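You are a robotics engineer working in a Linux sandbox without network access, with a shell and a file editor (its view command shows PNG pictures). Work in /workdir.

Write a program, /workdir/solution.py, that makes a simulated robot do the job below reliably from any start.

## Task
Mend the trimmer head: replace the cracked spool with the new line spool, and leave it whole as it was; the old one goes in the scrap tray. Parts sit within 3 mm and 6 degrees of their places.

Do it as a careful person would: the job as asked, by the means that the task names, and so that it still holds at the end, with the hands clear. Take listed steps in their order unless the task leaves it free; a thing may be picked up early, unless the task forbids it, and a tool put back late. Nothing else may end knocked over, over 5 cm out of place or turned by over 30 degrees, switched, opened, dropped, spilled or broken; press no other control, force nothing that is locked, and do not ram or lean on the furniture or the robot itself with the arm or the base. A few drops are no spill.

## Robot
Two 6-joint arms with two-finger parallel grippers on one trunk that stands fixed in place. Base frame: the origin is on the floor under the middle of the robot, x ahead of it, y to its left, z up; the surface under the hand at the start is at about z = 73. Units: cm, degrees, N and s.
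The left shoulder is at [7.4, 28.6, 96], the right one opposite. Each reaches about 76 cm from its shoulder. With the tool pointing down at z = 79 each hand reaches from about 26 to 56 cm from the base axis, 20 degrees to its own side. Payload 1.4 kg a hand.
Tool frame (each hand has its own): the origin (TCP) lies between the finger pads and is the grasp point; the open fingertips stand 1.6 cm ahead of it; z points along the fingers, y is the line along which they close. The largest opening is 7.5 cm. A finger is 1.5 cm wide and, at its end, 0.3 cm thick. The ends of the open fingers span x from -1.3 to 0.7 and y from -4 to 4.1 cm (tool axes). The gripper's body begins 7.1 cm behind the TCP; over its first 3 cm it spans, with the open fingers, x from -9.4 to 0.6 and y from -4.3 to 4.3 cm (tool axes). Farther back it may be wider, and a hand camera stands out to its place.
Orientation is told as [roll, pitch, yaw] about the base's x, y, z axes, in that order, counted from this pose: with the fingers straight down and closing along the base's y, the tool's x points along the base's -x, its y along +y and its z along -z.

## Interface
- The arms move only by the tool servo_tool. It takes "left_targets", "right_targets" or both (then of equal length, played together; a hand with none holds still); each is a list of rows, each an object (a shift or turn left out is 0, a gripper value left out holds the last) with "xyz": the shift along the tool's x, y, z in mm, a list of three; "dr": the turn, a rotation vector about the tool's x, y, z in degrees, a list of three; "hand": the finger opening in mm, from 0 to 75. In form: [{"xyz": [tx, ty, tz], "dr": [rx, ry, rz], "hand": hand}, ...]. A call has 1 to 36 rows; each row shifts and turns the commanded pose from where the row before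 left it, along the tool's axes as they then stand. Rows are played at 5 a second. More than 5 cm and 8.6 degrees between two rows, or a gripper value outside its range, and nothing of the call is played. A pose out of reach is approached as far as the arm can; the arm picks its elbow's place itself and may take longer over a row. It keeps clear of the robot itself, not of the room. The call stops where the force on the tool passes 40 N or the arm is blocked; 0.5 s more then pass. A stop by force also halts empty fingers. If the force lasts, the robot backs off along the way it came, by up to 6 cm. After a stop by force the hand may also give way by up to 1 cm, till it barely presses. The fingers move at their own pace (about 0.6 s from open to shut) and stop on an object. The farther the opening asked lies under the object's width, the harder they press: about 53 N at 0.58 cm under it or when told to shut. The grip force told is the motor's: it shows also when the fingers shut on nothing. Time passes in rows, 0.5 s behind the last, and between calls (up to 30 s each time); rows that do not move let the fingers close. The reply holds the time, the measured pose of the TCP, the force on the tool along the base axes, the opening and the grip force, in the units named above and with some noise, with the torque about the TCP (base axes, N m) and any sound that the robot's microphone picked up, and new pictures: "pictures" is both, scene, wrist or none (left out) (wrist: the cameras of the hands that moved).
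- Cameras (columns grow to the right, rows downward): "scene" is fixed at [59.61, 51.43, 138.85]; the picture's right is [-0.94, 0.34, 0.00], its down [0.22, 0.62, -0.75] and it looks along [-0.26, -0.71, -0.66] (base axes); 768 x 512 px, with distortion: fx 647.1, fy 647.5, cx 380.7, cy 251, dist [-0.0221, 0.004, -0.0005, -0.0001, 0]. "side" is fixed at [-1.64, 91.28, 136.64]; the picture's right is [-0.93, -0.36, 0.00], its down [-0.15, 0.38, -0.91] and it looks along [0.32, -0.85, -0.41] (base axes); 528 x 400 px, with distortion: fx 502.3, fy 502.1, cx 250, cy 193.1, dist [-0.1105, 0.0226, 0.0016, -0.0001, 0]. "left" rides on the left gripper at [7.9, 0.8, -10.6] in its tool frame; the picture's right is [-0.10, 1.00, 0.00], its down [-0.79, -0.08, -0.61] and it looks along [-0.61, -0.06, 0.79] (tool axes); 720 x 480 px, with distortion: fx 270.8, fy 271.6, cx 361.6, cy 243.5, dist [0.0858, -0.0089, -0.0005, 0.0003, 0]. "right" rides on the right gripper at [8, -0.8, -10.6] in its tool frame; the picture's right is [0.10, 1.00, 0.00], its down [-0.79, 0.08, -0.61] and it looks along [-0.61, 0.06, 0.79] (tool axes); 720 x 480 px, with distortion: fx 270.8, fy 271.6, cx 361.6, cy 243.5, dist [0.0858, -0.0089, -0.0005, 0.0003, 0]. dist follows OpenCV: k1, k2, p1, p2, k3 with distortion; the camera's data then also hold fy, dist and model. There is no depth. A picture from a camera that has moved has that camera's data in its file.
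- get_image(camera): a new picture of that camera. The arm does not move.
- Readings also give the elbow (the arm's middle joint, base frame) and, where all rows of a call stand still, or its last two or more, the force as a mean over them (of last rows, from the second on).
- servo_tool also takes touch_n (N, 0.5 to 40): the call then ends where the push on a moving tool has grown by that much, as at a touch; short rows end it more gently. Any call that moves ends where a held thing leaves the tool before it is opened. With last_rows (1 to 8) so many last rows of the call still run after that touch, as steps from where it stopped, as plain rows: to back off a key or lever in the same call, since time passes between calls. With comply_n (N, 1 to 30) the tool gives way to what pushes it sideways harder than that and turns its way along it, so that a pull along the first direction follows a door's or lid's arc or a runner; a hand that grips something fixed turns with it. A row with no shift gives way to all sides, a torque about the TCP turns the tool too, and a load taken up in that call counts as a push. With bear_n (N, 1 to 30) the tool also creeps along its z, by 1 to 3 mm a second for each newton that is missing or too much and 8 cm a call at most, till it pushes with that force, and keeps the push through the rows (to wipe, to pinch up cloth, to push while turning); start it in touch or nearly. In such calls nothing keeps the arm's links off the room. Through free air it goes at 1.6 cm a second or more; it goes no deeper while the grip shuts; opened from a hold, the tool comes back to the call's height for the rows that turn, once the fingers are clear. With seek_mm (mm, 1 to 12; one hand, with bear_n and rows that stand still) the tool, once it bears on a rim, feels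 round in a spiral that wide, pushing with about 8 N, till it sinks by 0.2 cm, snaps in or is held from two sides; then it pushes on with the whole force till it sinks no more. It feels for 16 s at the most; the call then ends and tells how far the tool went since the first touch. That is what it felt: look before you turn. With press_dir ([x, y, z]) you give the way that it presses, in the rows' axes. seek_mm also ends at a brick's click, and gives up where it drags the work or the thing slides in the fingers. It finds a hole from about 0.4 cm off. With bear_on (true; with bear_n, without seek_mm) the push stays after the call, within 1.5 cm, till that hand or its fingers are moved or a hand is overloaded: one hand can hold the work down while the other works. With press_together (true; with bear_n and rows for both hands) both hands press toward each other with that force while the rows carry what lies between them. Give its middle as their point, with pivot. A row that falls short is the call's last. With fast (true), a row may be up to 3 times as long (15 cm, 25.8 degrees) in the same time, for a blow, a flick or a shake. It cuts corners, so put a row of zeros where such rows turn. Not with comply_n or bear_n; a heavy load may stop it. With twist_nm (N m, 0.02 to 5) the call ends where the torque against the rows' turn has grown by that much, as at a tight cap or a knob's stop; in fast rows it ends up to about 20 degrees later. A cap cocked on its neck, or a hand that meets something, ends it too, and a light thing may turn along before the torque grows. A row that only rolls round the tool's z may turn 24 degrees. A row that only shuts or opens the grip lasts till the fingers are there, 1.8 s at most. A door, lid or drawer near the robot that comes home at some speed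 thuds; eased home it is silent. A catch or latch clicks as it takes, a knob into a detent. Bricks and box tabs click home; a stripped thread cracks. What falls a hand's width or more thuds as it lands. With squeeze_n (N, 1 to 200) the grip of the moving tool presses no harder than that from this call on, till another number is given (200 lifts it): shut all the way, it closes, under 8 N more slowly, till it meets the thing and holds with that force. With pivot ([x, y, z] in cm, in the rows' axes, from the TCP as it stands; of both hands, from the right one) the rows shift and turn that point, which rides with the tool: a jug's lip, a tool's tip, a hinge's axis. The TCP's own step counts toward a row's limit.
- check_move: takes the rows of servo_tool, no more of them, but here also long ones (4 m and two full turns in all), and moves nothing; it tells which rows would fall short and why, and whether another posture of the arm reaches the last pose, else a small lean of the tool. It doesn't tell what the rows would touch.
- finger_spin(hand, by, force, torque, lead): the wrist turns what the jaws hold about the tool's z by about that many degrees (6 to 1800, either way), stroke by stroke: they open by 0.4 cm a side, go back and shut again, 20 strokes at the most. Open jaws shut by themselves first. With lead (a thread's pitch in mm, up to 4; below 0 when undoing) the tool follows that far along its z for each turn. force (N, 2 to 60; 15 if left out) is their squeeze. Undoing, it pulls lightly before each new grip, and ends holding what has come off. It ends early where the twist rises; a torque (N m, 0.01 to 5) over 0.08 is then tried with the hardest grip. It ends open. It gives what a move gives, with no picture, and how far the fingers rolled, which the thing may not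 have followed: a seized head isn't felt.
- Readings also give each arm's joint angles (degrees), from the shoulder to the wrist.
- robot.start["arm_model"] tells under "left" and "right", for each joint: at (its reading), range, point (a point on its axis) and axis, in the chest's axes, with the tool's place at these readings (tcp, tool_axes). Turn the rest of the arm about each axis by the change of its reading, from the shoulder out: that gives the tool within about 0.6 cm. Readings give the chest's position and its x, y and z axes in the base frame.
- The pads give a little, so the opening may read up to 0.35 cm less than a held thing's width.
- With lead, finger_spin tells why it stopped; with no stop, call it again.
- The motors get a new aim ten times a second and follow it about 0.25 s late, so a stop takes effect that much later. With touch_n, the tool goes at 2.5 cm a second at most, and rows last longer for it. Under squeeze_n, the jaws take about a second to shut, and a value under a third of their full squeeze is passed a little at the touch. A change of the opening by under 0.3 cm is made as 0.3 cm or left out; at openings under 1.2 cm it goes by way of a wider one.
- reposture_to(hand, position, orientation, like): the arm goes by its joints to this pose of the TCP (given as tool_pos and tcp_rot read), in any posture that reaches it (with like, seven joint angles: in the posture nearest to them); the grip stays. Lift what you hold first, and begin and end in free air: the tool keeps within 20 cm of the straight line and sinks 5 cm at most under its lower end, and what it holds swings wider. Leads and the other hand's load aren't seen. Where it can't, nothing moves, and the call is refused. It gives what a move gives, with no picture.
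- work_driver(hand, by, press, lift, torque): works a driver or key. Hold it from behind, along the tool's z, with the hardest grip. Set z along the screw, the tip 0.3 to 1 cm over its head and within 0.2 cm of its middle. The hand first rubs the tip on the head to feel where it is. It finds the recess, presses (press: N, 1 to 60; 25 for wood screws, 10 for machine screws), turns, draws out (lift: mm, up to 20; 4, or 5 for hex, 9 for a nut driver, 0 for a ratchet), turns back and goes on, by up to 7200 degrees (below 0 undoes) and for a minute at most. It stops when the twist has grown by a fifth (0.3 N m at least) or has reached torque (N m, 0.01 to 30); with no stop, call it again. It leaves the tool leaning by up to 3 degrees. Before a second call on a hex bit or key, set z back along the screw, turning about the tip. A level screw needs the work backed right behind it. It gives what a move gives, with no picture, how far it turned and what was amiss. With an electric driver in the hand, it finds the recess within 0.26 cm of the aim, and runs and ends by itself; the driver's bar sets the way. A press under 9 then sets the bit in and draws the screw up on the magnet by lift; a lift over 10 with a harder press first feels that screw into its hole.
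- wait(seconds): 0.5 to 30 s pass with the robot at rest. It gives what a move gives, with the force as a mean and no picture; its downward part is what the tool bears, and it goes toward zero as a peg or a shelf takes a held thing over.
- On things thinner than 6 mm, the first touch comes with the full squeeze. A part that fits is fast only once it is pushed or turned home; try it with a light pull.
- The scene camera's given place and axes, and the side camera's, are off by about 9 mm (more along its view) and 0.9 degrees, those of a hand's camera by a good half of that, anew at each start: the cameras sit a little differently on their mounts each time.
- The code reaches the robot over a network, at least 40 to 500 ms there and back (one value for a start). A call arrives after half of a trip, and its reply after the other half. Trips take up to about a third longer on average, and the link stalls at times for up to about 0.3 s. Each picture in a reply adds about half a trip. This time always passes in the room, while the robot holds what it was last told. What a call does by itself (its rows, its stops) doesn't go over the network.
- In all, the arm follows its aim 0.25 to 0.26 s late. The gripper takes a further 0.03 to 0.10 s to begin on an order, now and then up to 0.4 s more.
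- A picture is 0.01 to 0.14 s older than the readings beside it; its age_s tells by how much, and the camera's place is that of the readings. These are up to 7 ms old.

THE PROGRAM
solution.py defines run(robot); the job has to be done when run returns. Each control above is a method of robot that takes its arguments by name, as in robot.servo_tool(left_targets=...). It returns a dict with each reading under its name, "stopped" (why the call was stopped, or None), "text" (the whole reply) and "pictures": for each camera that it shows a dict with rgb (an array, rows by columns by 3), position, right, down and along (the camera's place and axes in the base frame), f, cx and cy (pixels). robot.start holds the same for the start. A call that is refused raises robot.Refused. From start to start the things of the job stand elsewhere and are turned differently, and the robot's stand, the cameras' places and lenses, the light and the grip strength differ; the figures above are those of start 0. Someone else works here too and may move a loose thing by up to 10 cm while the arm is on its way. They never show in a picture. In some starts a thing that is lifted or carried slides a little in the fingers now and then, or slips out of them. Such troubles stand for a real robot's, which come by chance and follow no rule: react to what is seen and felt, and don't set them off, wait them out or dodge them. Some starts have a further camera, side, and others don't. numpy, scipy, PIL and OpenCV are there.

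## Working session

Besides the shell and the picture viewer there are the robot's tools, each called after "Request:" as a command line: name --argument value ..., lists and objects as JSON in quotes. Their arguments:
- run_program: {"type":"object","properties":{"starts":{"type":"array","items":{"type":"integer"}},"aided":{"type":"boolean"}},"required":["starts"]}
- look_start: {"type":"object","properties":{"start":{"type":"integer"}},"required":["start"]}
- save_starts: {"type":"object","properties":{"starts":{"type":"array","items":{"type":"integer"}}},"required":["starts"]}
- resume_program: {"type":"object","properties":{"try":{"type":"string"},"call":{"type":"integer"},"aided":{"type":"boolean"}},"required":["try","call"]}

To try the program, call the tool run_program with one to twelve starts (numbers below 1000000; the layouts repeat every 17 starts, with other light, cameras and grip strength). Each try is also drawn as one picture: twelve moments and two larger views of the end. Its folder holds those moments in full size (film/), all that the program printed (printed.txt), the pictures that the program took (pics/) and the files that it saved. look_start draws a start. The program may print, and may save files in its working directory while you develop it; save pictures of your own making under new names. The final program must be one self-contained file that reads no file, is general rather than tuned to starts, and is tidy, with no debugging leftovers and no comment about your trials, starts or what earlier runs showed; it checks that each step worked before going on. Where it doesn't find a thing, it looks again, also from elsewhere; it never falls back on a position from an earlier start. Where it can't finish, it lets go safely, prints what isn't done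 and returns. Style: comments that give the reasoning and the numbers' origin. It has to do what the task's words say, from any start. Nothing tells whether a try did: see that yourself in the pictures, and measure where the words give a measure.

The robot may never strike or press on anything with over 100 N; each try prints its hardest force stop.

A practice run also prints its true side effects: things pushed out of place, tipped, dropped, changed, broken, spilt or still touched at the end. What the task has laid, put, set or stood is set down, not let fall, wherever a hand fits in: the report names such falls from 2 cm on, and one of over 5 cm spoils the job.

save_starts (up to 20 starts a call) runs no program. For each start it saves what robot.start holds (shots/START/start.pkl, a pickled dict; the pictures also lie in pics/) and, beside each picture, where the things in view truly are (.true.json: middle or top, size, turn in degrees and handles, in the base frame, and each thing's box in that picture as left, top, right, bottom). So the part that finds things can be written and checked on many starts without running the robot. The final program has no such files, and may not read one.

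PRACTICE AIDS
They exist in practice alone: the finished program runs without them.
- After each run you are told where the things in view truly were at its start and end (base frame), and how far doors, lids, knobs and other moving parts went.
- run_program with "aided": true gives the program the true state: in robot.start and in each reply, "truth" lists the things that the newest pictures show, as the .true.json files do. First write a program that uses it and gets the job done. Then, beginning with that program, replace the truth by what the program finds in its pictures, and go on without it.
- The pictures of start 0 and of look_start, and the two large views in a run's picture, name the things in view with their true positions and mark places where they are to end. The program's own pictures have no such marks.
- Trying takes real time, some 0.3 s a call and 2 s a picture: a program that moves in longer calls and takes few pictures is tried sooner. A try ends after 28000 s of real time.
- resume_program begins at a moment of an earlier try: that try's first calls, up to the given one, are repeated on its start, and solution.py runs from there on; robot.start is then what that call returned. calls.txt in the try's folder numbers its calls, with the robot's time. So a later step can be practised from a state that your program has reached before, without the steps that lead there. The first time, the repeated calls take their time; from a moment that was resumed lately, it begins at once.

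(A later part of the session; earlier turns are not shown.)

```bash
cd /workdir/dev && ls && cat build.sh && wc -l p1_vision.py p2_hand.py p3_job.py dbg.py && cat p1_vision.py
```

```text
build.sh
c1.py
c2.py
c3.py
dbg.py
dv.py
e1.py
e2.py
e3.py
e4.py
e5.py
e6.py
ex.py
fing.py
lg.py
mont.py
p1_vision.py
p2_hand.py
p3_job.py
t1.py
t2.py
t3.py
t4.py
t5.py
t6.py
t7.py
t8.py
u.py
vis0.py
cd /workdir/dev; cat p1_vision.py p2_hand.py p3_job.py dbg.py > ../solution.py; python -m py_compile ../solution.py && rm -rf ../__pycache__
  449 p1_vision.py
  164 p2_hand.py
  559 p3_job.py
   59 dbg.py
 1231 total
import cv2
import numpy as np
from scipy.spatial.transform import Rotation, Slerp

# ---------------------------------------------------------------- the things

UP = np.array([0., 0., 1.])
BOARD_Z = 74.2  # the bench at about 73 plus the 1.2 cm board; refined from the head's foot
TRAY_HALF = np.array([7.5, 6.25])
TRAY_RIM, TRAY_FLOOR = 2.8, 0.4

WOOD, GREEN, RED, BLUE, LINE, PALE, GREY, BLACK, STEEL, FINGER, HIDDEN = range(11)
TONES = np.array([[0, 0, 0], [-.35, .03, -.15], [.7, -.2, -.2], [-.55, -.7, -.2], [.6, .35, -.45],
                  [-.17, -.22, .2], [-.2, -.33, -.3], [-.16, -.25, -1.], [-.18, -.25, .2], [0, 0, -.7]])
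TONE_SPREAD = np.array([.08, .08, .4])
LOOKS_LIKE = np.array([WOOD, GREEN, RED, BLUE, RED, GREY, GREY, GREY, GREY])


def spool_outline(body, line):
    return [(.94, 0, body), (4, 0, body), (4, .35, body), (3.8, .35, line), (3.8, 2.1, body), (4, 2.1, body),
            (4, 2.37, body), (1.57, 2.37, body), (1.57, 4.1, body), (.94, 4.1, body), (.94, 0, body)]


OUTLINES = {name: np.array(line, float) for name, line in {
    'housing': [(0, 0, GREY), (6.8, 0, GREY), (6.8, 1.36, GREY), (6.55, 1.67, GREY), (2, 1.67, BLACK),
                (2, 3.02, BLACK), (5.05, 3.02, BLACK), (5.05, 5.3, BLACK), (4.6, 5.3, BLACK), (4.6, 6.4, BLACK),
                (4.4, 6.4, BLACK), (4.4, 3.35, BLACK), (.83, 3.35, BLACK), (.83, 5.95, STEEL), (0, 5.95, STEEL)],
    'cover': [(4.8, 0, GREEN), (5.1, 0, GREEN), (5.1, 1.12, GREEN), (4.95, 1.33, GREEN), (2.88, 1.33, GREEN),
              (2.88, 2.7, GREEN), (2.47, 2.7, GREEN), (2.47, 1.1, GREEN), (4.8, 1.1, GREEN), (4.8, 0, GREEN)],
    'knob': [(0, 0, RED), (2.8, 0, RED), (2.8, .2, RED), (2.4, .2, RED), (2.4, 3.04, RED), (1.9, 3.6, RED),
             (0, 3.6, RED)],
    'new spool': spool_outline(BLUE, LINE),
    'cracked spool': spool_outline(PALE, PALE)}.items()}
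SEAT = {'housing': 0., 'cracked spool': 3.42, 'new spool': 3.42, 'knob': 5.8, 'cover': 5.4}
# Colours, radius and height of the disc by which each is first spotted.
DISCS = {'housing': ((GREY, BLUE, RED), 6.8, 1.), 'cover': ((GREEN,), 5.1, .9), 'knob': ((RED,), 2.8, 1.6),
         'new spool': ((BLUE,), 4., 2.4), 'cracked spool': ((GREY,), 4., 2.4)}

# The silhouette of a fingertip as the hand's camera sees it (tool axes, y counted from the pad).
FINGERTIP = np.array([(-1.03, 0, 1.), (-.8, 0, 1.18), (-.61, 0, 1.42), (-.33, 0, 1.54), (-.04, 0, 1.6),
                      (.33, 0, 1.54), (.66, .02, 1.5), (.66, .24, 1.48), (.63, .31, 1.3), (.62, .37, 1.07),
                      (.63, .45, .52), (.64, .53, .03), (.61, .62, -.36), (.6, .7, -.8), (.6, .81, -1.21)])
FINGER_ROOT = np.array([(.65, .9, -1.5), (-3.4, 0, -1.5), (.65, 0, -1.5), (.65, 3.5, -4.8), (-9.4, 0, -6.5),
                        (.65, 3.5, -7), (-4, 0, -7)])
SLAB_LOW, SLAB_HIGH = np.array([-7.5, -44., 83.5]), np.array([16.5, 44., 88.])


def unit(v):
    return v / np.linalg.norm(v, axis=-1, keepdims=True)


def angle(a, b):
    return np.degrees(np.arccos(np.clip(a @ b, -1, 1)))


def turn_onto(a, b):
    """The smallest rotation that takes direction a to direction b."""
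    return Rotation.from_rotvec(np.cross(a, b) / np.sinc(angle(a, b) / 180)).as_matrix()


def about(axis, degrees):
    """Rotation matrices about one of the base's axes (0, 1, 2), for one angle or an array of them."""
    vectors = np.asarray(degrees, float)[..., None] * np.eye(3)[axis]
    return Rotation.from_rotvec(vectors.reshape(-1, 3), degrees=True).as_matrix().reshape(vectors.shape + (3,))


def frame_of(axis):
    x = unit(np.cross([0., 1., 0.] if abs(axis[1]) < .9 else [1., 0., 0.], axis))
    return np.column_stack([x, np.cross(axis, x), axis])


def tone(rgb):
    log = np.log(rgb + 8.)
    return np.stack([log[..., 0] - log[..., 1], log[..., 1] - log[..., 2], np.log(rgb.mean(-1) + 8.)], -1)


def level_grid(step):
    """Points of the work area in front of the robot, as rows along y and columns along x."""
    return np.stack(np.meshgrid(np.arange(-15, 80, step), np.arange(-70, 75, step)), -1)


def at_height(xy, z):
    xy = np.asarray(xy, float)
    return np.concatenate([xy, np.full(xy.shape[:-1] + (1,), float(z))], -1)


# ---------------------------------------------------------------- seeing

class View:
    """A picture with its camera model."""

    def __init__(self, pic):
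        self.rgb = np.asarray(pic['rgb'], np.float32)
        self.pos = np.array(pic['position'], float)
        self.axes = np.array([pic['right'], pic['down'], pic['along']], float)
        self.f = np.array([pic['f'], pic.get('fy', pic['f'])], float)
        self.centre = np.array([pic['cx'], pic['cy']], float)
        self.dist = np.array(pic.get('dist', np.zeros(5)), float)
        self.clear = np.ones(self.rgb.shape[:2], np.uint8)
        self.hand = None
        self._colours = None

    def swing(self, turn, pivot):
        self.pos, self.axes = pivot + turn @ (self.pos - pivot), self.axes @ turn.T

    def _warp(self, q):
        k1, k2, p1, p2, k3 = self.dist
        x, y = q[..., 0], q[..., 1]
        r = np.minimum(x * x + y * y, 3.)
        g = 1 + r * (k1 + r * (k2 + r * k3))
        return np.stack([x * g + 2 * p1 * x * y + p2 * (r + 2 * x * x),
                         y * g + p1 * (r + 2 * y * y) + 2 * p2 * x * y], -1)

    def project(self, points):
        c = (points - self.pos) @ self.axes.T
        return self._warp(c[..., :2] / np.maximum(c[..., 2:], 1e-3)) * self.f + self.centre

    def rays(self, px):
        seen = (px - self.centre) / self.f
        q = seen.copy()
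        for _ in range(8):
            q += .85 * (seen - self._warp(q))
        return unit(np.concatenate([q, np.ones_like(q[..., :1])], -1) @ self.axes)

    def sample(self, px, image):
        px = np.clip(px, -9, 9999).astype(np.float32)
        return cv2.remap(image, px[..., 0], px[..., 1], cv2.INTER_LINEAR)

    def pixel(self, px, image):
        h, w = self.clear.shape
        i = np.rint(np.clip(px, 0, [w - 1, h - 1])).astype(int)
        return image[i[..., 1], i[..., 0]]

    def shows(self, px, points):
        """Which points lie in the picture, neither behind the fingers nor behind the shoulder slab."""
        ray = points - self.pos + 1e-9
        near, far = (SLAB_LOW - 1 - self.pos) / ray, (SLAB_HIGH + [1, 1, 0] - self.pos) / ray
        enter, leave = np.minimum(near, far).max(-1), np.maximum(near, far).min(-1)
        inside = (px > 2).all(-1) & (px < np.array(self.clear.shape[::-1]) - 3).all(-1)
        return inside & (self.pixel(px, self.clear) > 0) & ~((enter < leave) & (enter < 1) & (leave > 0))

    def hide_fingers(self, tcp, R, opening):
        for side in (1, -1):
            for shape in (np.vstack([FINGERTIP, FINGER_ROOT[:3]]), FINGER_ROOT):
                px = self.project(tcp + (shape + [0, opening / 2, 0]) * [1, side, 1] @ R.T)
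                cv2.fillConvexPoly(self.clear, cv2.convexHull(np.rint(px).astype(np.int32)), 0)
        self.clear[int(self.project(tcp + R @ [.65, 0, -4.])[1]):] = 0
        self.clear = cv2.erode(self.clear, np.ones((5, 5), np.uint8))

    def colours(self):
        """Colour classes, judged against the board's wood so that the camera's cast drops out."""
        if self._colours is None:
            tones = tone(cv2.GaussianBlur(self.rgb, (0, 0), 1.2))
            ground = at_height(level_grid(1.5)[15:-8, 12:52], BOARD_Z)
            px = self.project(ground)
            t = self.pixel(px, tones)[self.shows(px, ground)]
            t = t[(np.abs(t[:, 0] - .6 * t[:, 1]) < .13) & (t[:, 2] > 3.7), :2]
            wood = np.array([.21, .35])
            if len(t) > 20:
                wood = t[np.argsort(t.sum(1))[int(.92 * len(t))]]
                for _ in range(6):
                    wood = np.median(t[np.linalg.norm(t - wood, axis=1) < .11], 0)
            u, v = tones[..., 0] - wood[0], tones[..., 1] - wood[1]
            warmth, redness = u + v, u - .6 * v
            self._colours = np.select(
                [(warmth < -.75) & (redness < .3), (redness > .27) & (warmth > -.3),
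                 (redness < -.17) & (warmth > -.55), (warmth > -.17) & (np.abs(redness) < .12)],
                [BLUE, RED, GREEN, WOOD], GREY)
        return self._colours

    def colour_at(self, points):
        px = self.project(points)
        return np.where(self.shows(px, points), self.pixel(px, self.colours()), HIDDEN)


class Body:
    """One round part, or the housing with the parts seated in it: the middle of its foot and its axis."""

    def __init__(self, names, foot, axis=UP):
        self.names, self.foot, self.axis = list(names), np.array(foot, float), np.array(axis, float)
        lines = [OUTLINES[n] + [0, SEAT[n] - SEAT[self.names[0]], 0] for n in self.names]
        self.faces = np.vstack([np.hstack([l[:-1, :2], l[1:, :2], l[:-1, 2:]]) for l in lines])
        self.radius, self.height = self.faces[:, :2].max(0)

    def copy(self):
        return Body(self.names, self.foot, self.axis)

    def cast(self, origin, rays):
        """Distance and colour at which each ray first meets one of the conical faces."""
        F = frame_of(self.axis)
        o, d = (origin - self.foot) @ F, (rays @ F)[..., None, :]
        r0, z0, r1, z1, colour = self.faces.T
        z1 = np.where(np.abs(z1 - z0) < 1e-3, z0 + 1e-3, z1)
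        k = (r1 - r0) / (z1 - z0)
        m, n = r0 + k * (o[2] - z0), k * d[..., 2]
        a = d[..., 0] ** 2 + d[..., 1] ** 2 - n * n + 1e-12
        b = o[0] * d[..., 0] + o[1] * d[..., 1] - m * n
        disc = b * b - a * (o[0] ** 2 + o[1] ** 2 - m * m)
        root, best = np.sqrt(np.maximum(disc, 0)), np.full(a.shape, np.inf)
        for t in ((-b - root) / a, (-b + root) / a):
            s = (o[2] + t * d[..., 2] - z0) / (z1 - z0)
            best = np.minimum(best, np.where((disc > 0) & (t > 0) & (s >= 0) & (s <= 1), t, np.inf))
        depth = best.min(-1)
        return depth, np.where(np.isfinite(depth), colour[best.argmin(-1)], WOOD).astype(int)

    def contour(self, view, others=()):
        """The visible edges: points, their pixels and normals, and the colour due on either side."""
        F = frame_of(self.axis)
        o = (view.pos - self.foot) @ F
        scale, off_axis = view.f[0] / np.linalg.norm(o), np.hypot(*o[:2])
        points, tangents = [], []
        for r, z, r1, z1, _ in self.faces:
            if r > 0:
                a = np.linspace(0, 2 * np.pi, int(np.clip(2 * r * scale, 24, 120)), endpoint=False)
                points.append(np.column_stack([r * np.cos(a), r * np.sin(a), z + 0 * a]))
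                tangents.append(np.column_stack([-np.sin(a), np.cos(a), 0 * a]))
            if r == r1 and abs(z1 - z) > .9 and off_axis > r:  # a wall shows two straight flanks
                h = np.linspace(z, z1, int(3 * abs(z1 - z)) + 2)[1:-1]
                for a in np.arctan2(o[1], o[0]) + np.array([-1, 1]) * np.arccos(r / off_axis):
                    points.append(np.column_stack([r * np.cos(a) + 0 * h, r * np.sin(a) + 0 * h, h]))
                    tangents.append(np.tile(UP, (len(h), 1)))
        X = np.vstack(points) @ F.T + self.foot
        px = view.project(X)
        normal = unit(view.project(X + .01 * np.vstack(tangents) @ F.T) - px + 1e-9)[:, ::-1] * [1, -1]
        spots = px[:, None] + np.array([-2.5, -.15, .15, 2.5])[:, None] * normal[:, None]
        rays = np.concatenate([view.rays(np.clip(spots, -50, 2 * view.centre + 50)), unit(X - view.pos)[:, None]], 1)
        depth, colour = self.cast(view.pos, rays)
        for other in others:
            d, c = other.cast(view.pos, rays)
            depth, colour = np.minimum(depth, d), np.where(d < depth, c, colour)
        keep = (depth[:, 4] > np.linalg.norm(X - view.pos, axis=1) - .04) & view.shows(spots, X[:, None]).all(1)
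        keep &= (colour[:, 0] == colour[:, 1]) & (colour[:, 2] == colour[:, 3])
        return X[keep], px[keep], normal[keep], colour[keep][:, 1:3]


def edge_response(view, px, normal, sides, reach):
    """How much of the expected colour step there is along each normal, in half pixels up to reach."""
    t = np.arange(-2 * reach - 6, 2 * reach + 7) / 2
    line = px[:, None] + t[:, None] * normal[:, None]
    along = (normal[:, ::-1] * [-1, 1])[:, None]
    rgb = sum(view.sample(line + k * along, view.rgb) for k in (-1, 0, 1)) / 3
    crease = sides[:, 0] == sides[:, 1]
    step = TONES[sides[:, 1]] - TONES[sides[:, 0]] + 1e-3 * crease[:, None]
    w = step / TONE_SPREAD ** 2
    tones = tone(rgb)
    change = (tones[:, 8:-4] + tones[:, 9:-3] - tones[:, 4:-8] - tones[:, 3:-9]) / 2
    rise = np.einsum('ntc,nc->nt', change, w / (w * step).sum(1, keepdims=True)) * ~crease[:, None]
    # Only shading tells a crease, or the pale spool from steel, and it may go either way.
    shading = np.abs(change[..., 2]) / .4 * (crease | (sides == PALE).any(1))[:, None]
    return t[6:-6], np.maximum(rise, shading), rgb


def trust(sides):
    """The weight of an edge. A crease counts less than a change of colour, but not on the pale spool,
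    which has little else."""
    return np.where((sides[:, 0] == sides[:, 1]) & (sides[:, 0] != PALE), .3, 1)


def find_edges(view, px, normal, sides, reach):
    """Offset in pixels of the real edge along each normal, and the weight that it deserves."""
    t, response, rgb = edge_response(view, px, normal, sides, reach)
    rows = np.arange(len(px))
    response = response * ((response >= np.roll(response, 1, 1)) & (response >= np.roll(response, -1, 1)))
    response[:, [0, -1]] = 0
    i = (response * np.exp(-(t / reach) ** 2)).argmax(1)
    # The fraction of a pixel comes from the mix of channels that best ignores shading on both sides.
    local = rgb[rows[:, None], i[:, None] + np.arange(13)].astype(float)
    A, B = local[:, 1:3].mean(1), local[:, 10:12].mean(1)
    cov = 9 * np.eye(3) + .05 * (A[:, :, None] * A[:, None] + B[:, :, None] * B[:, None])
    signal = np.einsum('ntc,nc->nt', local, np.linalg.solve(cov, (B - A)[..., None])[..., 0])
    slope = np.maximum(signal[:, 2:] - signal[:, :-2], 0) ** 2 + 1e-12
    offset = t[i] + (slope * (np.arange(11) - 5) / 2).sum(1) / slope.sum(1)
    return offset, np.clip((response[rows, i] - .1) / .3, 0, 1) * trust(sides)


def edge_jacobian(view, X, px, normal, moves):
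    return np.column_stack([((view.project(X + 1e-3 * m) - px) * normal).sum(1) / 1e-3 for m in moves])


def robust_step(J, offset, weight, slack, prior, gone):
    """Least squares that lets go of edges over slack pixels off. Neighbouring edge points err
    together, so each counts as if it were good to 1.5 px only."""
    move = np.zeros(J.shape[1])
    for _ in range(6):
        w = weight / (1 + ((offset - J @ move) / slack) ** 2) / 1.5 ** 2
        move = np.linalg.solve(J.T @ (J * w[:, None]) + prior, J.T @ (w * offset) - prior @ gone)
    return move


def slide(view, body, others, reach):
    """Shifts the body by up to reach pixels to where its whole outline meets the most edges."""
    X, px, normal, sides = body.contour(view, others)
    if len(X) < 20:
        return
    t, response, _ = edge_response(view, px, normal, sides, 2 * reach)
    response = np.minimum(response, .7) * trust(sides)[:, None]
    sight = X.mean(0) - view.pos
    across = np.arange(-reach, reach + .1) / view.f[0]
    grid = np.stack(np.meshgrid(across, across, np.linspace(-.006, .006, 7) * reach), -1).reshape(-1, 3)
    grid = grid @ frame_of(unit(sight)).T * np.linalg.norm(sight)
    shift = grid @ edge_jacobian(view, X, px, normal, np.eye(3)).T
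    i = np.clip(np.rint(2 * (shift - t[0])), 0, len(t) - 1).astype(int)
    body.foot = body.foot + grid[response[np.arange(len(X)), i].sum(1).argmax()]


def fit(view, body, others=(), shift=1., tilt=4., reach=10):
    """Moves the body onto its edges in the picture. shift (cm) and tilt (degrees) say how far off it
    may be. Returns the share of its outline that was found within a pixel."""
    prior = np.diag(1 / np.r_[np.broadcast_to(shift, 3), np.radians([tilt, tilt])] ** 2)
    foot, axis = body.foot.copy(), body.axis.copy()
    if reach:
        slide(view, body, others, reach)
    for span, slack in ((5, 2.), (4, 1.2), (3, .8), (2, .5), (2, .5)):
        X, px, normal, sides = body.contour(view, others)
        if len(X) < 20:
            return 0.
        offset, weight = find_edges(view, px, normal, sides, span)
        F = frame_of(body.axis)[:, :2]
        J = edge_jacobian(view, X, px, normal, [*np.eye(3), *(np.cross(e, X - body.foot) for e in F.T)])
        move = robust_step(J, offset, weight, slack, prior, np.r_[body.foot - foot, np.cross(axis, body.axis) @ F])
        body.foot = body.foot + move[:3]
        body.axis = Rotation.from_rotvec(F @ move[3:]).apply(body.axis)
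    border = trust(sides) == 1
    return ((weight > .3) & (np.abs(offset - J @ move) < 1))[border].sum() / max(border.sum(), 40)


def colour_match(view, body, others=()):
    """The share of the body's visible surface that has the colour it should have, and the share of
    the body that is in view."""
    middle = body.foot + body.axis * body.height / 2
    g = np.linspace(-1, 1, 31) * np.hypot(body.radius, body.height / 2)
    points = middle + np.stack(np.meshgrid(g, g, [0]), -1).reshape(-1, 3) @ frame_of(unit(middle - view.pos)).T
    rays = unit(points - view.pos)
    depth, due = body.cast(view.pos, rays)
    seen, on_body = view.colour_at(points), np.isfinite(depth)
    visible = on_body & (seen != HIDDEN)
    for other in others:
        visible &= other.cast(view.pos, rays)[0] > depth
    return (seen == LOOKS_LIKE[due])[visible].sum() / max(visible.sum(), 10), visible.sum() / max(on_body.sum(), 1)


def ring(middle, radius, count=48):
    a = np.linspace(0, 2 * np.pi, count, endpoint=False)
    return middle + radius * np.column_stack([np.cos(a), np.sin(a), 0 * a])


def total(image, kernel):
    return cv2.filter2D(image.astype(np.float32), -1, kernel.astype(np.float32), borderType=cv2.BORDER_CONSTANT)


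def in_sight(view, points, others):
    """Which of these points the picture shows, with none of the bodies in the way."""
    shown = view.shows(view.project(points), points)
    for other in others:
        rays = unit(points - view.pos)
        close = shown & (np.linalg.norm(np.cross(rays, other.foot - view.pos), axis=-1) < other.radius + other.height)
        shown[close] = np.isinf(other.cast(view.pos, rays[close])[0])
    return shown


def likely_places(view, names, z, others=(), count=3):
    """Feet of the discs of the right colour and size that the picture shows for a body standing at z.
    The picture is laid flat at the height of the body's widest face."""
    colours, radius, height = DISCS[names[0]]
    if names[1:] and names[-1] == 'cover':
        colours, radius, height = (GREEN, RED), 5.1, SEAT['cover'] + 1.3
    step = .4
    grid = level_grid(step)
    points = at_height(grid, z + height)
    shown = in_sight(view, points, others)
    seen = np.where(shown, view.colour_at(points), HIDDEN)

    def share(mask, inner, outer):
        r = np.hypot(*np.meshgrid(*[np.arange(-outer // step, outer // step + 1) * step] * 2))
        kernel = (r >= inner) & (r <= outer)
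        return total(mask, kernel) / np.maximum(total(shown, kernel), .35 * kernel.sum())

    mine, widest = np.isin(seen, colours), DISCS[names[0]][1]
    inside = share(mine, 0, radius)
    score = inside - share(mine, radius + .2, radius + 1.7) + .5 * share(seen == WOOD, widest + .5, widest + 3.5)
    score[inside < .4] = 0
    places = []
    while len(places) < count and score.max() > .5:
        xy = grid.reshape(-1, 2)[score.argmax()]
        places.append(at_height(xy, z))
        score[np.linalg.norm(grid - xy, axis=-1) < radius / 2] = 0
    return places


def find_tray(view, z, others=()):
    """(score, middle, yaw) of the best rim-sized rectangle with edges all round, wood beside it and
    none in it. The picture is laid flat at the rim's height, where the rim has its true shape."""
    step = .45
    grid = level_grid(step)
    rim = at_height(grid, z + TRAY_RIM)
    shown = in_sight(view, rim, others)
    wood = (view.colour_at(rim) == WOOD) & shown
    light = view.sample(view.project(rim), cv2.GaussianBlur(tone(view.rgb)[..., 2], (0, 0), .8))
    slope = np.stack(np.gradient(light)[::-1], -1)
    offsets = np.stack(np.meshgrid(*[np.arange(-26, 27) * step] * 2), -1)

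    def share(count, kernel):
        return count / np.maximum(total(shown, kernel), .6 * kernel.sum())

    def best_at(yaw):
        axes = about(2, yaw)[:2, :2]
        q = np.abs(offsets @ axes) - TRAY_HALF
        d = q.max(-1)
        line = (np.abs(d + .1) < step / 2) & (q.min(-1) < -1.3)  # without the rounded corners
        across = np.abs(slope @ axes)
        edges = [cv2.dilate(((across[..., k] - 2 * across[..., 1 - k]) / .05).clip(0, 1), np.ones((2, 2))) for k in (0, 1)]
        edges = share(sum(total(edges[k] * shown, line & (q.argmax(-1) == k)) for k in (0, 1)), line)
        beside = [(d > 0) & (d < 1.2) & (q[..., k] < -1.3) for k in (0, 1)]
        corner = np.minimum(*[share(total(wood, strip), strip) for strip in beside]).clip(0, .6) / .6
        score = edges * np.sqrt(corner) - 4 * total(wood, d < -.3) / (d < -.3).sum()
        return score.max(), grid.reshape(-1, 2)[score.argmax()], yaw

    coarse = max((best_at(yaw) for yaw in range(-90, 90, 6)), key=lambda found: found[0])
    return max((coarse, best_at(coarse[2] - 2), best_at(coarse[2] + 2)), key=lambda found: found[0])


def finger_shift(view, tcp, R, opening):
    """Where the fingertips show in the picture against where they should (tool axes), and how well."""
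    k = np.arange(0, len(FINGERTIP) - 1, 1 / 3) + 1 / 6
    along = np.diff(FINGERTIP, axis=0)[k.astype(int)]
    points = FINGERTIP[k.astype(int)] + (k % 1)[:, None] * along + [0, opening / 2, 0]
    points, along = np.vstack([points, points * [1, -1, 1]]) @ R.T, np.vstack([along, along * [-1, 1, -1]]) @ R.T
    roll = np.cross(view.axes[2], points)
    sides = np.tile([FINGER, WOOD], (len(points), 1))

    def outline(shift):
        X = tcp + points + shift[:3] + shift[3] * roll
        px = view.project(X)
        return X, px, unit(view.project(X + .01 * along) - px)[:, ::-1] * [1, -1]

    # The mount is off by about 5 mm, so a search over 2 cm covers it.
    light = cv2.GaussianBlur(tone(view.rgb)[..., 2], (0, 0), .8)
    across = np.arange(-2, 2.01, .1)
    grid = np.stack(np.meshgrid(across, across, np.arange(-2, 2.1, .25)), -1).reshape(-1, 3) @ view.axes
    px, normal = view.project(tcp + points[::2] + grid[:, None]), outline(np.zeros(4))[2][::2]
    contrast = view.sample(px + 1.5 * normal, light) - view.sample(px - 1.5 * normal, light)
    shift = np.r_[grid[np.clip(contrast, -.1, .3).mean(1).argmax()], 0]
    for span, slack in ((4, 1.5), (3, .8), (2, .5), (2, .5)):
        X, px, normal = outline(shift)
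        offset, weight = find_edges(view, px, normal, sides, span)
        J = edge_jacobian(view, X, px, normal, [*np.eye(3), roll])
        move = robust_step(J, offset, weight, slack, np.diag([1, 1, 1, 1e4]), shift)
        shift = shift + move
    return shift[:3] @ R, np.mean((weight > .3) & (np.abs(offset - J @ move) < .8))
```

```bash
cd /workdir/dev && cat p2_hand.py && cat dbg.py
```

```text
# ---------------------------------------------------------------- one arm

DOWN = np.diag([-1., 1., -1.])
WRIST = np.array([-4.3, 0., -16.65])
SHOULDER, UPPER_ARM, FOREARM, LAST_LINK = (2., 96.), 26.4, 25.2, 7.4
MOST_BEND, MOST_TWIST = 102., 95.

PAD = 1.
# Per part: height of the grip over its foot, its width there, and the opening to come in with.
GRIPS = {'cover': (2.18, 5.72, 7.5), 'knob': (1.6, 4.75, 7.2),
         'new spool': (3.22, 3.13, 5.6), 'cracked spool': (3.22, 3.13, 5.6)}


class Setback(Exception):
    """A step did not go as planned; the job goes on from what a new look shows."""


class Hand:
    """One arm with its gripper and camera."""

    def __init__(self, robot, side):
        self.robot, self.side = robot, side
        self.base = np.array(robot.start['arm_model'][side]['point'][0][:2])
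        self.level, self.levelled = np.eye(3), False
        self.floor = BOARD_Z
        self.mount, self.mount_score = np.zeros(3), 0.
        self.held = None
        self.gripped_as = None
        self.resting = False
        self.read(robot.start)

    def read(self, reply):
        self.tcp = np.array(reply[self.side + '_tool_pos'], float)
        self.reading = Rotation.from_euler('xyz', reply[self.side + '_tcp_rot'], degrees=True).as_matrix() @ DOWN
        self.opening = reply[self.side + '_opening']
        self.force = np.array(reply[self.side + '_contact_force'], float)

    def bearing(self, point):
        return np.degrees(np.arctan2(point[..., 1] - self.base[1], point[..., 0] - self.base[0]))

    def around(self, bearing, radius, z):
        return at_height(self.base, z) + radius * about(2, bearing)[:, 0]

    def correction(self, tcp):
        turn = about(2, self.bearing(tcp))
        return turn @ self.level @ turn.T

    @property
    def R(self):
        return self.correction(self.tcp) @ self.reading

    def twist(self, tcp, R):
        return (np.degrees(np.arctan2(-R[..., 0, 1], R[..., 1, 1])) - self.bearing(tcp) + 180) % 360 - 180

    def reaches(self, tcp, R, spare):
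        """Whether the arm would get to these poses even if they lay spare cm farther out."""
        wrist = tcp + R @ WRIST
        out = wrist[..., :2] - self.base
        pitch = np.arctan2((R[..., :2, 2] * unit(out)).sum(-1), -R[..., 2, 2])
        r = np.linalg.norm(out, axis=-1) + spare - SHOULDER[0] - LAST_LINK * np.sin(pitch)
        z = wrist[..., 2] - SHOULDER[1] + LAST_LINK * np.cos(pitch)
        d = np.hypot(r, z)
        forearm = np.arctan2(r, z) + np.arccos(np.clip((d * d + FOREARM ** 2 - UPPER_ARM ** 2) / (2 * d * FOREARM), -1, 1))
        return ((d > 15) & (d < UPPER_ARM + FOREARM) & (180 - np.degrees(pitch + forearm) < MOST_BEND)
                & (np.abs(self.twist(wrist, R)) < MOST_TWIST))

    def outline(self, opening):
        """Corners of the fingers, the gripper's body and the camera (tool axes)."""
        w = opening / 2
        half = np.array([(0, w + .3, 1.3), (.6, w + 1, -1.5), (-3.4, w + .5, -1.5), (.6, w + 3.3, -5), (-5, w + 2, -5),
                         (-9.4, 4.3, -6.5), (-9.4, 0, -6.5), (6, 2.5, -8.8), (10, 2.5, -8.8), (10, 2.5, -12.5)])
        return np.vstack([half, half * [1, -1, 1]])

    def hold(self, body):
        self.held = Body(body.names, (body.foot - self.tcp) @ self.R, body.axis @ self.R)

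    def carried(self):
        return Body(self.held.names, self.tcp + self.R @ self.held.foot, self.R @ self.held.axis)

    def view(self, pic=None):
        """A picture of the hand's camera, its pose mended by what is known of the hand's errors."""
        view = View(pic or self.robot.get_image(camera=self.side)['pictures'][self.side])
        if self.opening > 7 and self.mount_score < .75:
            shift, score = finger_shift(view, self.tcp, self.reading, self.opening)
            if score > self.mount_score:
                self.mount, self.mount_score = shift, score
        view.pos -= self.reading @ self.mount
        view.swing(self.correction(self.tcp), self.tcp)
        view.hide_fingers(self.tcp, self.R, self.opening)
        view.hand = self
        return view

    def level_by(self, view, body):
        """Takes a body that stands upright as the plumb line for the hand and for this picture."""
        swing, turn = turn_onto(body.axis, UP), about(2, self.bearing(self.tcp))
        self.level, self.levelled = turn.T @ swing @ turn @ self.level, True
        view.swing(swing, self.tcp)
        body.foot, body.axis = self.tcp + swing @ (body.foot - self.tcp), UP

    def play(self, rows, **options):
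        """Plays rows. True if they ended at the touch that was asked for."""
        reply = self.robot.servo_tool(**{self.side + '_targets': rows}, **options)
        self.read(reply)
        self.resting = False
        stopped = reply['stopped'] or ''
        if self.held and ('left the tool' in stopped or self.opening < GRIPS[self.held.names[0]][1] - .6):
            raise Slip(self)
        if stopped and not ('touch_n' in options and 'as much as was asked' in stopped):
            raise Setback(stopped)
        return bool(stopped)

    def follow(self, poses, step=3., **options):
        rows, tcp, R = [], self.tcp, self.reading
        for goal, levelled in poses:
            turn = Rotation.from_matrix(R.T @ self.correction(goal).T @ levelled).as_rotvec(degrees=True)
            n = int(max(np.linalg.norm(goal - tcp) / step, np.linalg.norm(turn) / 6)) + 1
            for _ in range(n):
                rows.append({'xyz': (10 * (goal - tcp) @ R / n).tolist(), 'dr': (turn / n).tolist()})
                R = R @ Rotation.from_rotvec(turn / n, degrees=True).as_matrix()
            tcp = goal
        rows.append({})
        for i in range(0, len(rows), 36):
            if self.play(rows[i:i + 36], **options):
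                return True
        return False

    def move(self, tcp, R=None, step=2.):
        self.follow([(tcp, self.R if R is None else R)], step)
        if np.linalg.norm(self.tcp - tcp) > 3:
            raise Setback(f'the {self.side} hand fell short of its aim')

    def shift(self, dz, step=.25, **options):
        """Straight up or down with no correction sideways, so that a guided part is not forced."""
        n = min(int(abs(dz) / step) + 1, 36)
        return self.play([{'xyz': (10 * dz * self.reading[2] / n).tolist()}] * n, **options)

    def lower(self, depth, force=6):
        """Down by depth at most. True if something bears the hand or its load."""
        return self.shift(-depth, touch_n=force)

    def close(self, squeeze):
        self.play([{'hand': 0}] + [{}] * 3, squeeze_n=squeeze)

    def open(self, width):
        self.held = None
        if abs(self.opening - width) > .3:
            self.play([{'hand': 10 * width}, {}])

    def arc(self, tcp, R, bulge):
        """Poses on the way to (tcp, R) round the arm's own axis, which keeps them all in reach."""
        ends = np.array([(self.bearing(p), np.linalg.norm(p[:2] - self.base), p[2]) for p in (self.tcp, tcp)])
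        turns = Rotation.from_matrix(about(2, -ends[:, 0]) @ np.array([self.R, R]))
        s = np.linspace(0, 1, int(np.linalg.norm(tcp - self.tcp) / 2.4) + 2)
        way = ends[0] + s[:, None] * (ends[1] - ends[0])
        way[:, 1] += bulge * np.sin(np.pi * s)
        return np.array([self.around(*p) for p in way]), about(2, way[:, 0]) @ Slerp([0, 1], turns)(s).as_matrix()


class Slip(Setback):
    def __init__(self, hand):
        self.part, hand.held = hand.carried(), None
        super().__init__(f'the {self.part.names[0]} slipped from the fingers')


# ======== practice wrapper (not part of the final program)
import pickle, traceback, time
np.set_printoptions(precision=2, suppress=True, linewidth=200)
TN = {'housing': 'trimmer head', 'cover': 'head cover', 'knob': 'bump knob', 'new spool': 'new line spool', 'cracked spool': 'cracked spool'}
LOG = []; TRUTH = {}; LINES = []; CLOCK = [0]; NCALL = [0]; _print = print
def print(*a):
    LINES.append(f'{NCALL[0]:3d} {CLOCK[0]:5.0f} ## ' + ' '.join(map(str, a))); _print(NCALL[0], *a)
def say(*a): LINES.append(f'{NCALL[0]:3d} {CLOCK[0]:5.0f} ' + ' '.join(str(round(float(x), 2)) if isinstance(x, (float, np.floating)) else str(x) for x in a))
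def true_of(n):
    t = TRUTH.get(TN[n])
    return '' if not t else f"T{t['centre'][:2]} z{t['foot_top_z'][0]} t{t['tilt']}"
def pack(b): return (b.names, b.foot.copy(), b.axis.copy())
def packv(v):
    if not hasattr(v, 'id'):
        v.id = len(LOG); LOG.append(('pic', cv2.imencode('.png', v.rgb[..., ::-1].astype('uint8'))[1], v.clear.astype(bool).tobytes() and np.packbits(v.clear), dict(TRUTH), NCALL[0]))
    return dict(id=v.id, pos=v.pos.copy(), axes=v.axes.copy(), f=v.f, centre=v.centre, dist=v.dist, hand=v.hand and (v.hand.side, v.hand.tcp.copy(), v.hand.R, v.hand.opening, v.hand.floor))
def trace(tag, **k):
    if tag in ('detect', 'held'):
        b = k['body']; v = k['view']
        LOG.append((tag, packv(v), pack(b), [pack(o) for o in k['others']], k['edges'], k.get('colours'), k.get('in_view')))
        say(tag, f'#{len(LOG)-1}', v.hand.side if v.hand else 'fixed', b.names[0], len(b.names), b.foot, 'tilt', angle(b.axis, UP), 'e', k['edges'], 'c', k.get('colours', ''), 'v', k.get('in_view', ''), true_of(b.names[0]))
    elif tag == 'tray':
        LOG.append((tag, packv(k['view']), k['score'], k['xy'], k['yaw'], [pack(o) for o in k.get('others', [])])); t = TRUTH.get('scrap tray')
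        say(tag, f'#{len(LOG)-1}', k['score'], k['xy'], k['yaw'], t and (t['centre'], t['yaw']))
    elif tag == 'grip': say(tag, k['name'], k['hand'].side, Rotation.from_matrix(k['R'] @ DOWN).as_euler('xyz', degrees=True), k['cost'])
    elif tag == 'place': say(tag, *k['best']); LOG.append(('wood', np.packbits(k['job'].wood), k['best']))
    elif tag == 'near': say(tag, k['hand'].tcp - k['tcp'], 'F', k['hand'].force)
    elif tag == 'closed': say(tag, k['name'], k['hand'].tcp, k['hand'].opening, 'F', k['hand'].force)
    elif tag == 'down': say(tag, k['hand'].carried().foot - k['foot'], k['borne'], 'F', k['hand'].force)
    elif tag == 'align':
        n = k['part'].names[0]; a, b = TRUTH.get(TN[n]), TRUTH.get('trimmer head')
        say(tag, k['part'].foot - k['seat'], angle(k['part'].axis, UP), *(('true', np.subtract(a['centre'], b['centre']) + [0, 0, 3.2 - SEAT[n] - k['part'].height / 2], a['tilt']) if a and b else ()))
    elif tag in ('entry', 'seat'): say(tag, k['hand'].carried().foot - k['seat'], angle(k['hand'].carried().axis, UP), 'F', k['hand'].force)
    elif tag == 'pressed': say(tag, k['hand'].tcp, k['hand'].force)
    else: say(tag, *[x for n, v in k.items() for x in (n, pack(v) if isinstance(v, Body) else v)])
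class Proxy:
    def __init__(s, r): s.r = r; s.start = r.start; s.Refused = r.Refused; s.note(r.start)
    def note(s, o):
        for t in o.get('truth') or []:
            if 'centre' in t: TRUTH[t['name']] = t
        CLOCK[0] = o.get('clock', CLOCK[0])
    def __getattr__(s, name):
        def call(**k):
            o = getattr(s.r, name)(**k); NCALL[0] += 1; s.note(o)
            if name != 'get_image':
                h = 'left' if 'left_targets' in k else 'right'
                LOG.append(('call', NCALL[0], k, {a: b for a, b in o.items() if a not in ('pictures', 'truth', 'text')}))
                if o.get('heard') or 'out of reach' in o['text'] or (o['stopped'] and 'as much' not in o['stopped']):
                    say('!!', o.get('heard'), (o['stopped'] or '')[:90], [v for a, v in o.items() if 'out of reach' in a], o[h + '_tool_pos'])
            return o
        return call
_run = run
def run(robot):
    try: _run(Proxy(robot))
    except Exception: print(traceback.format_exc()[-900:])
    finally:
        open('trace.txt', 'w').write('\n'.join(LINES) + '\n'); pickle.dump(LOG, open('log.pkl', 'wb'))
```

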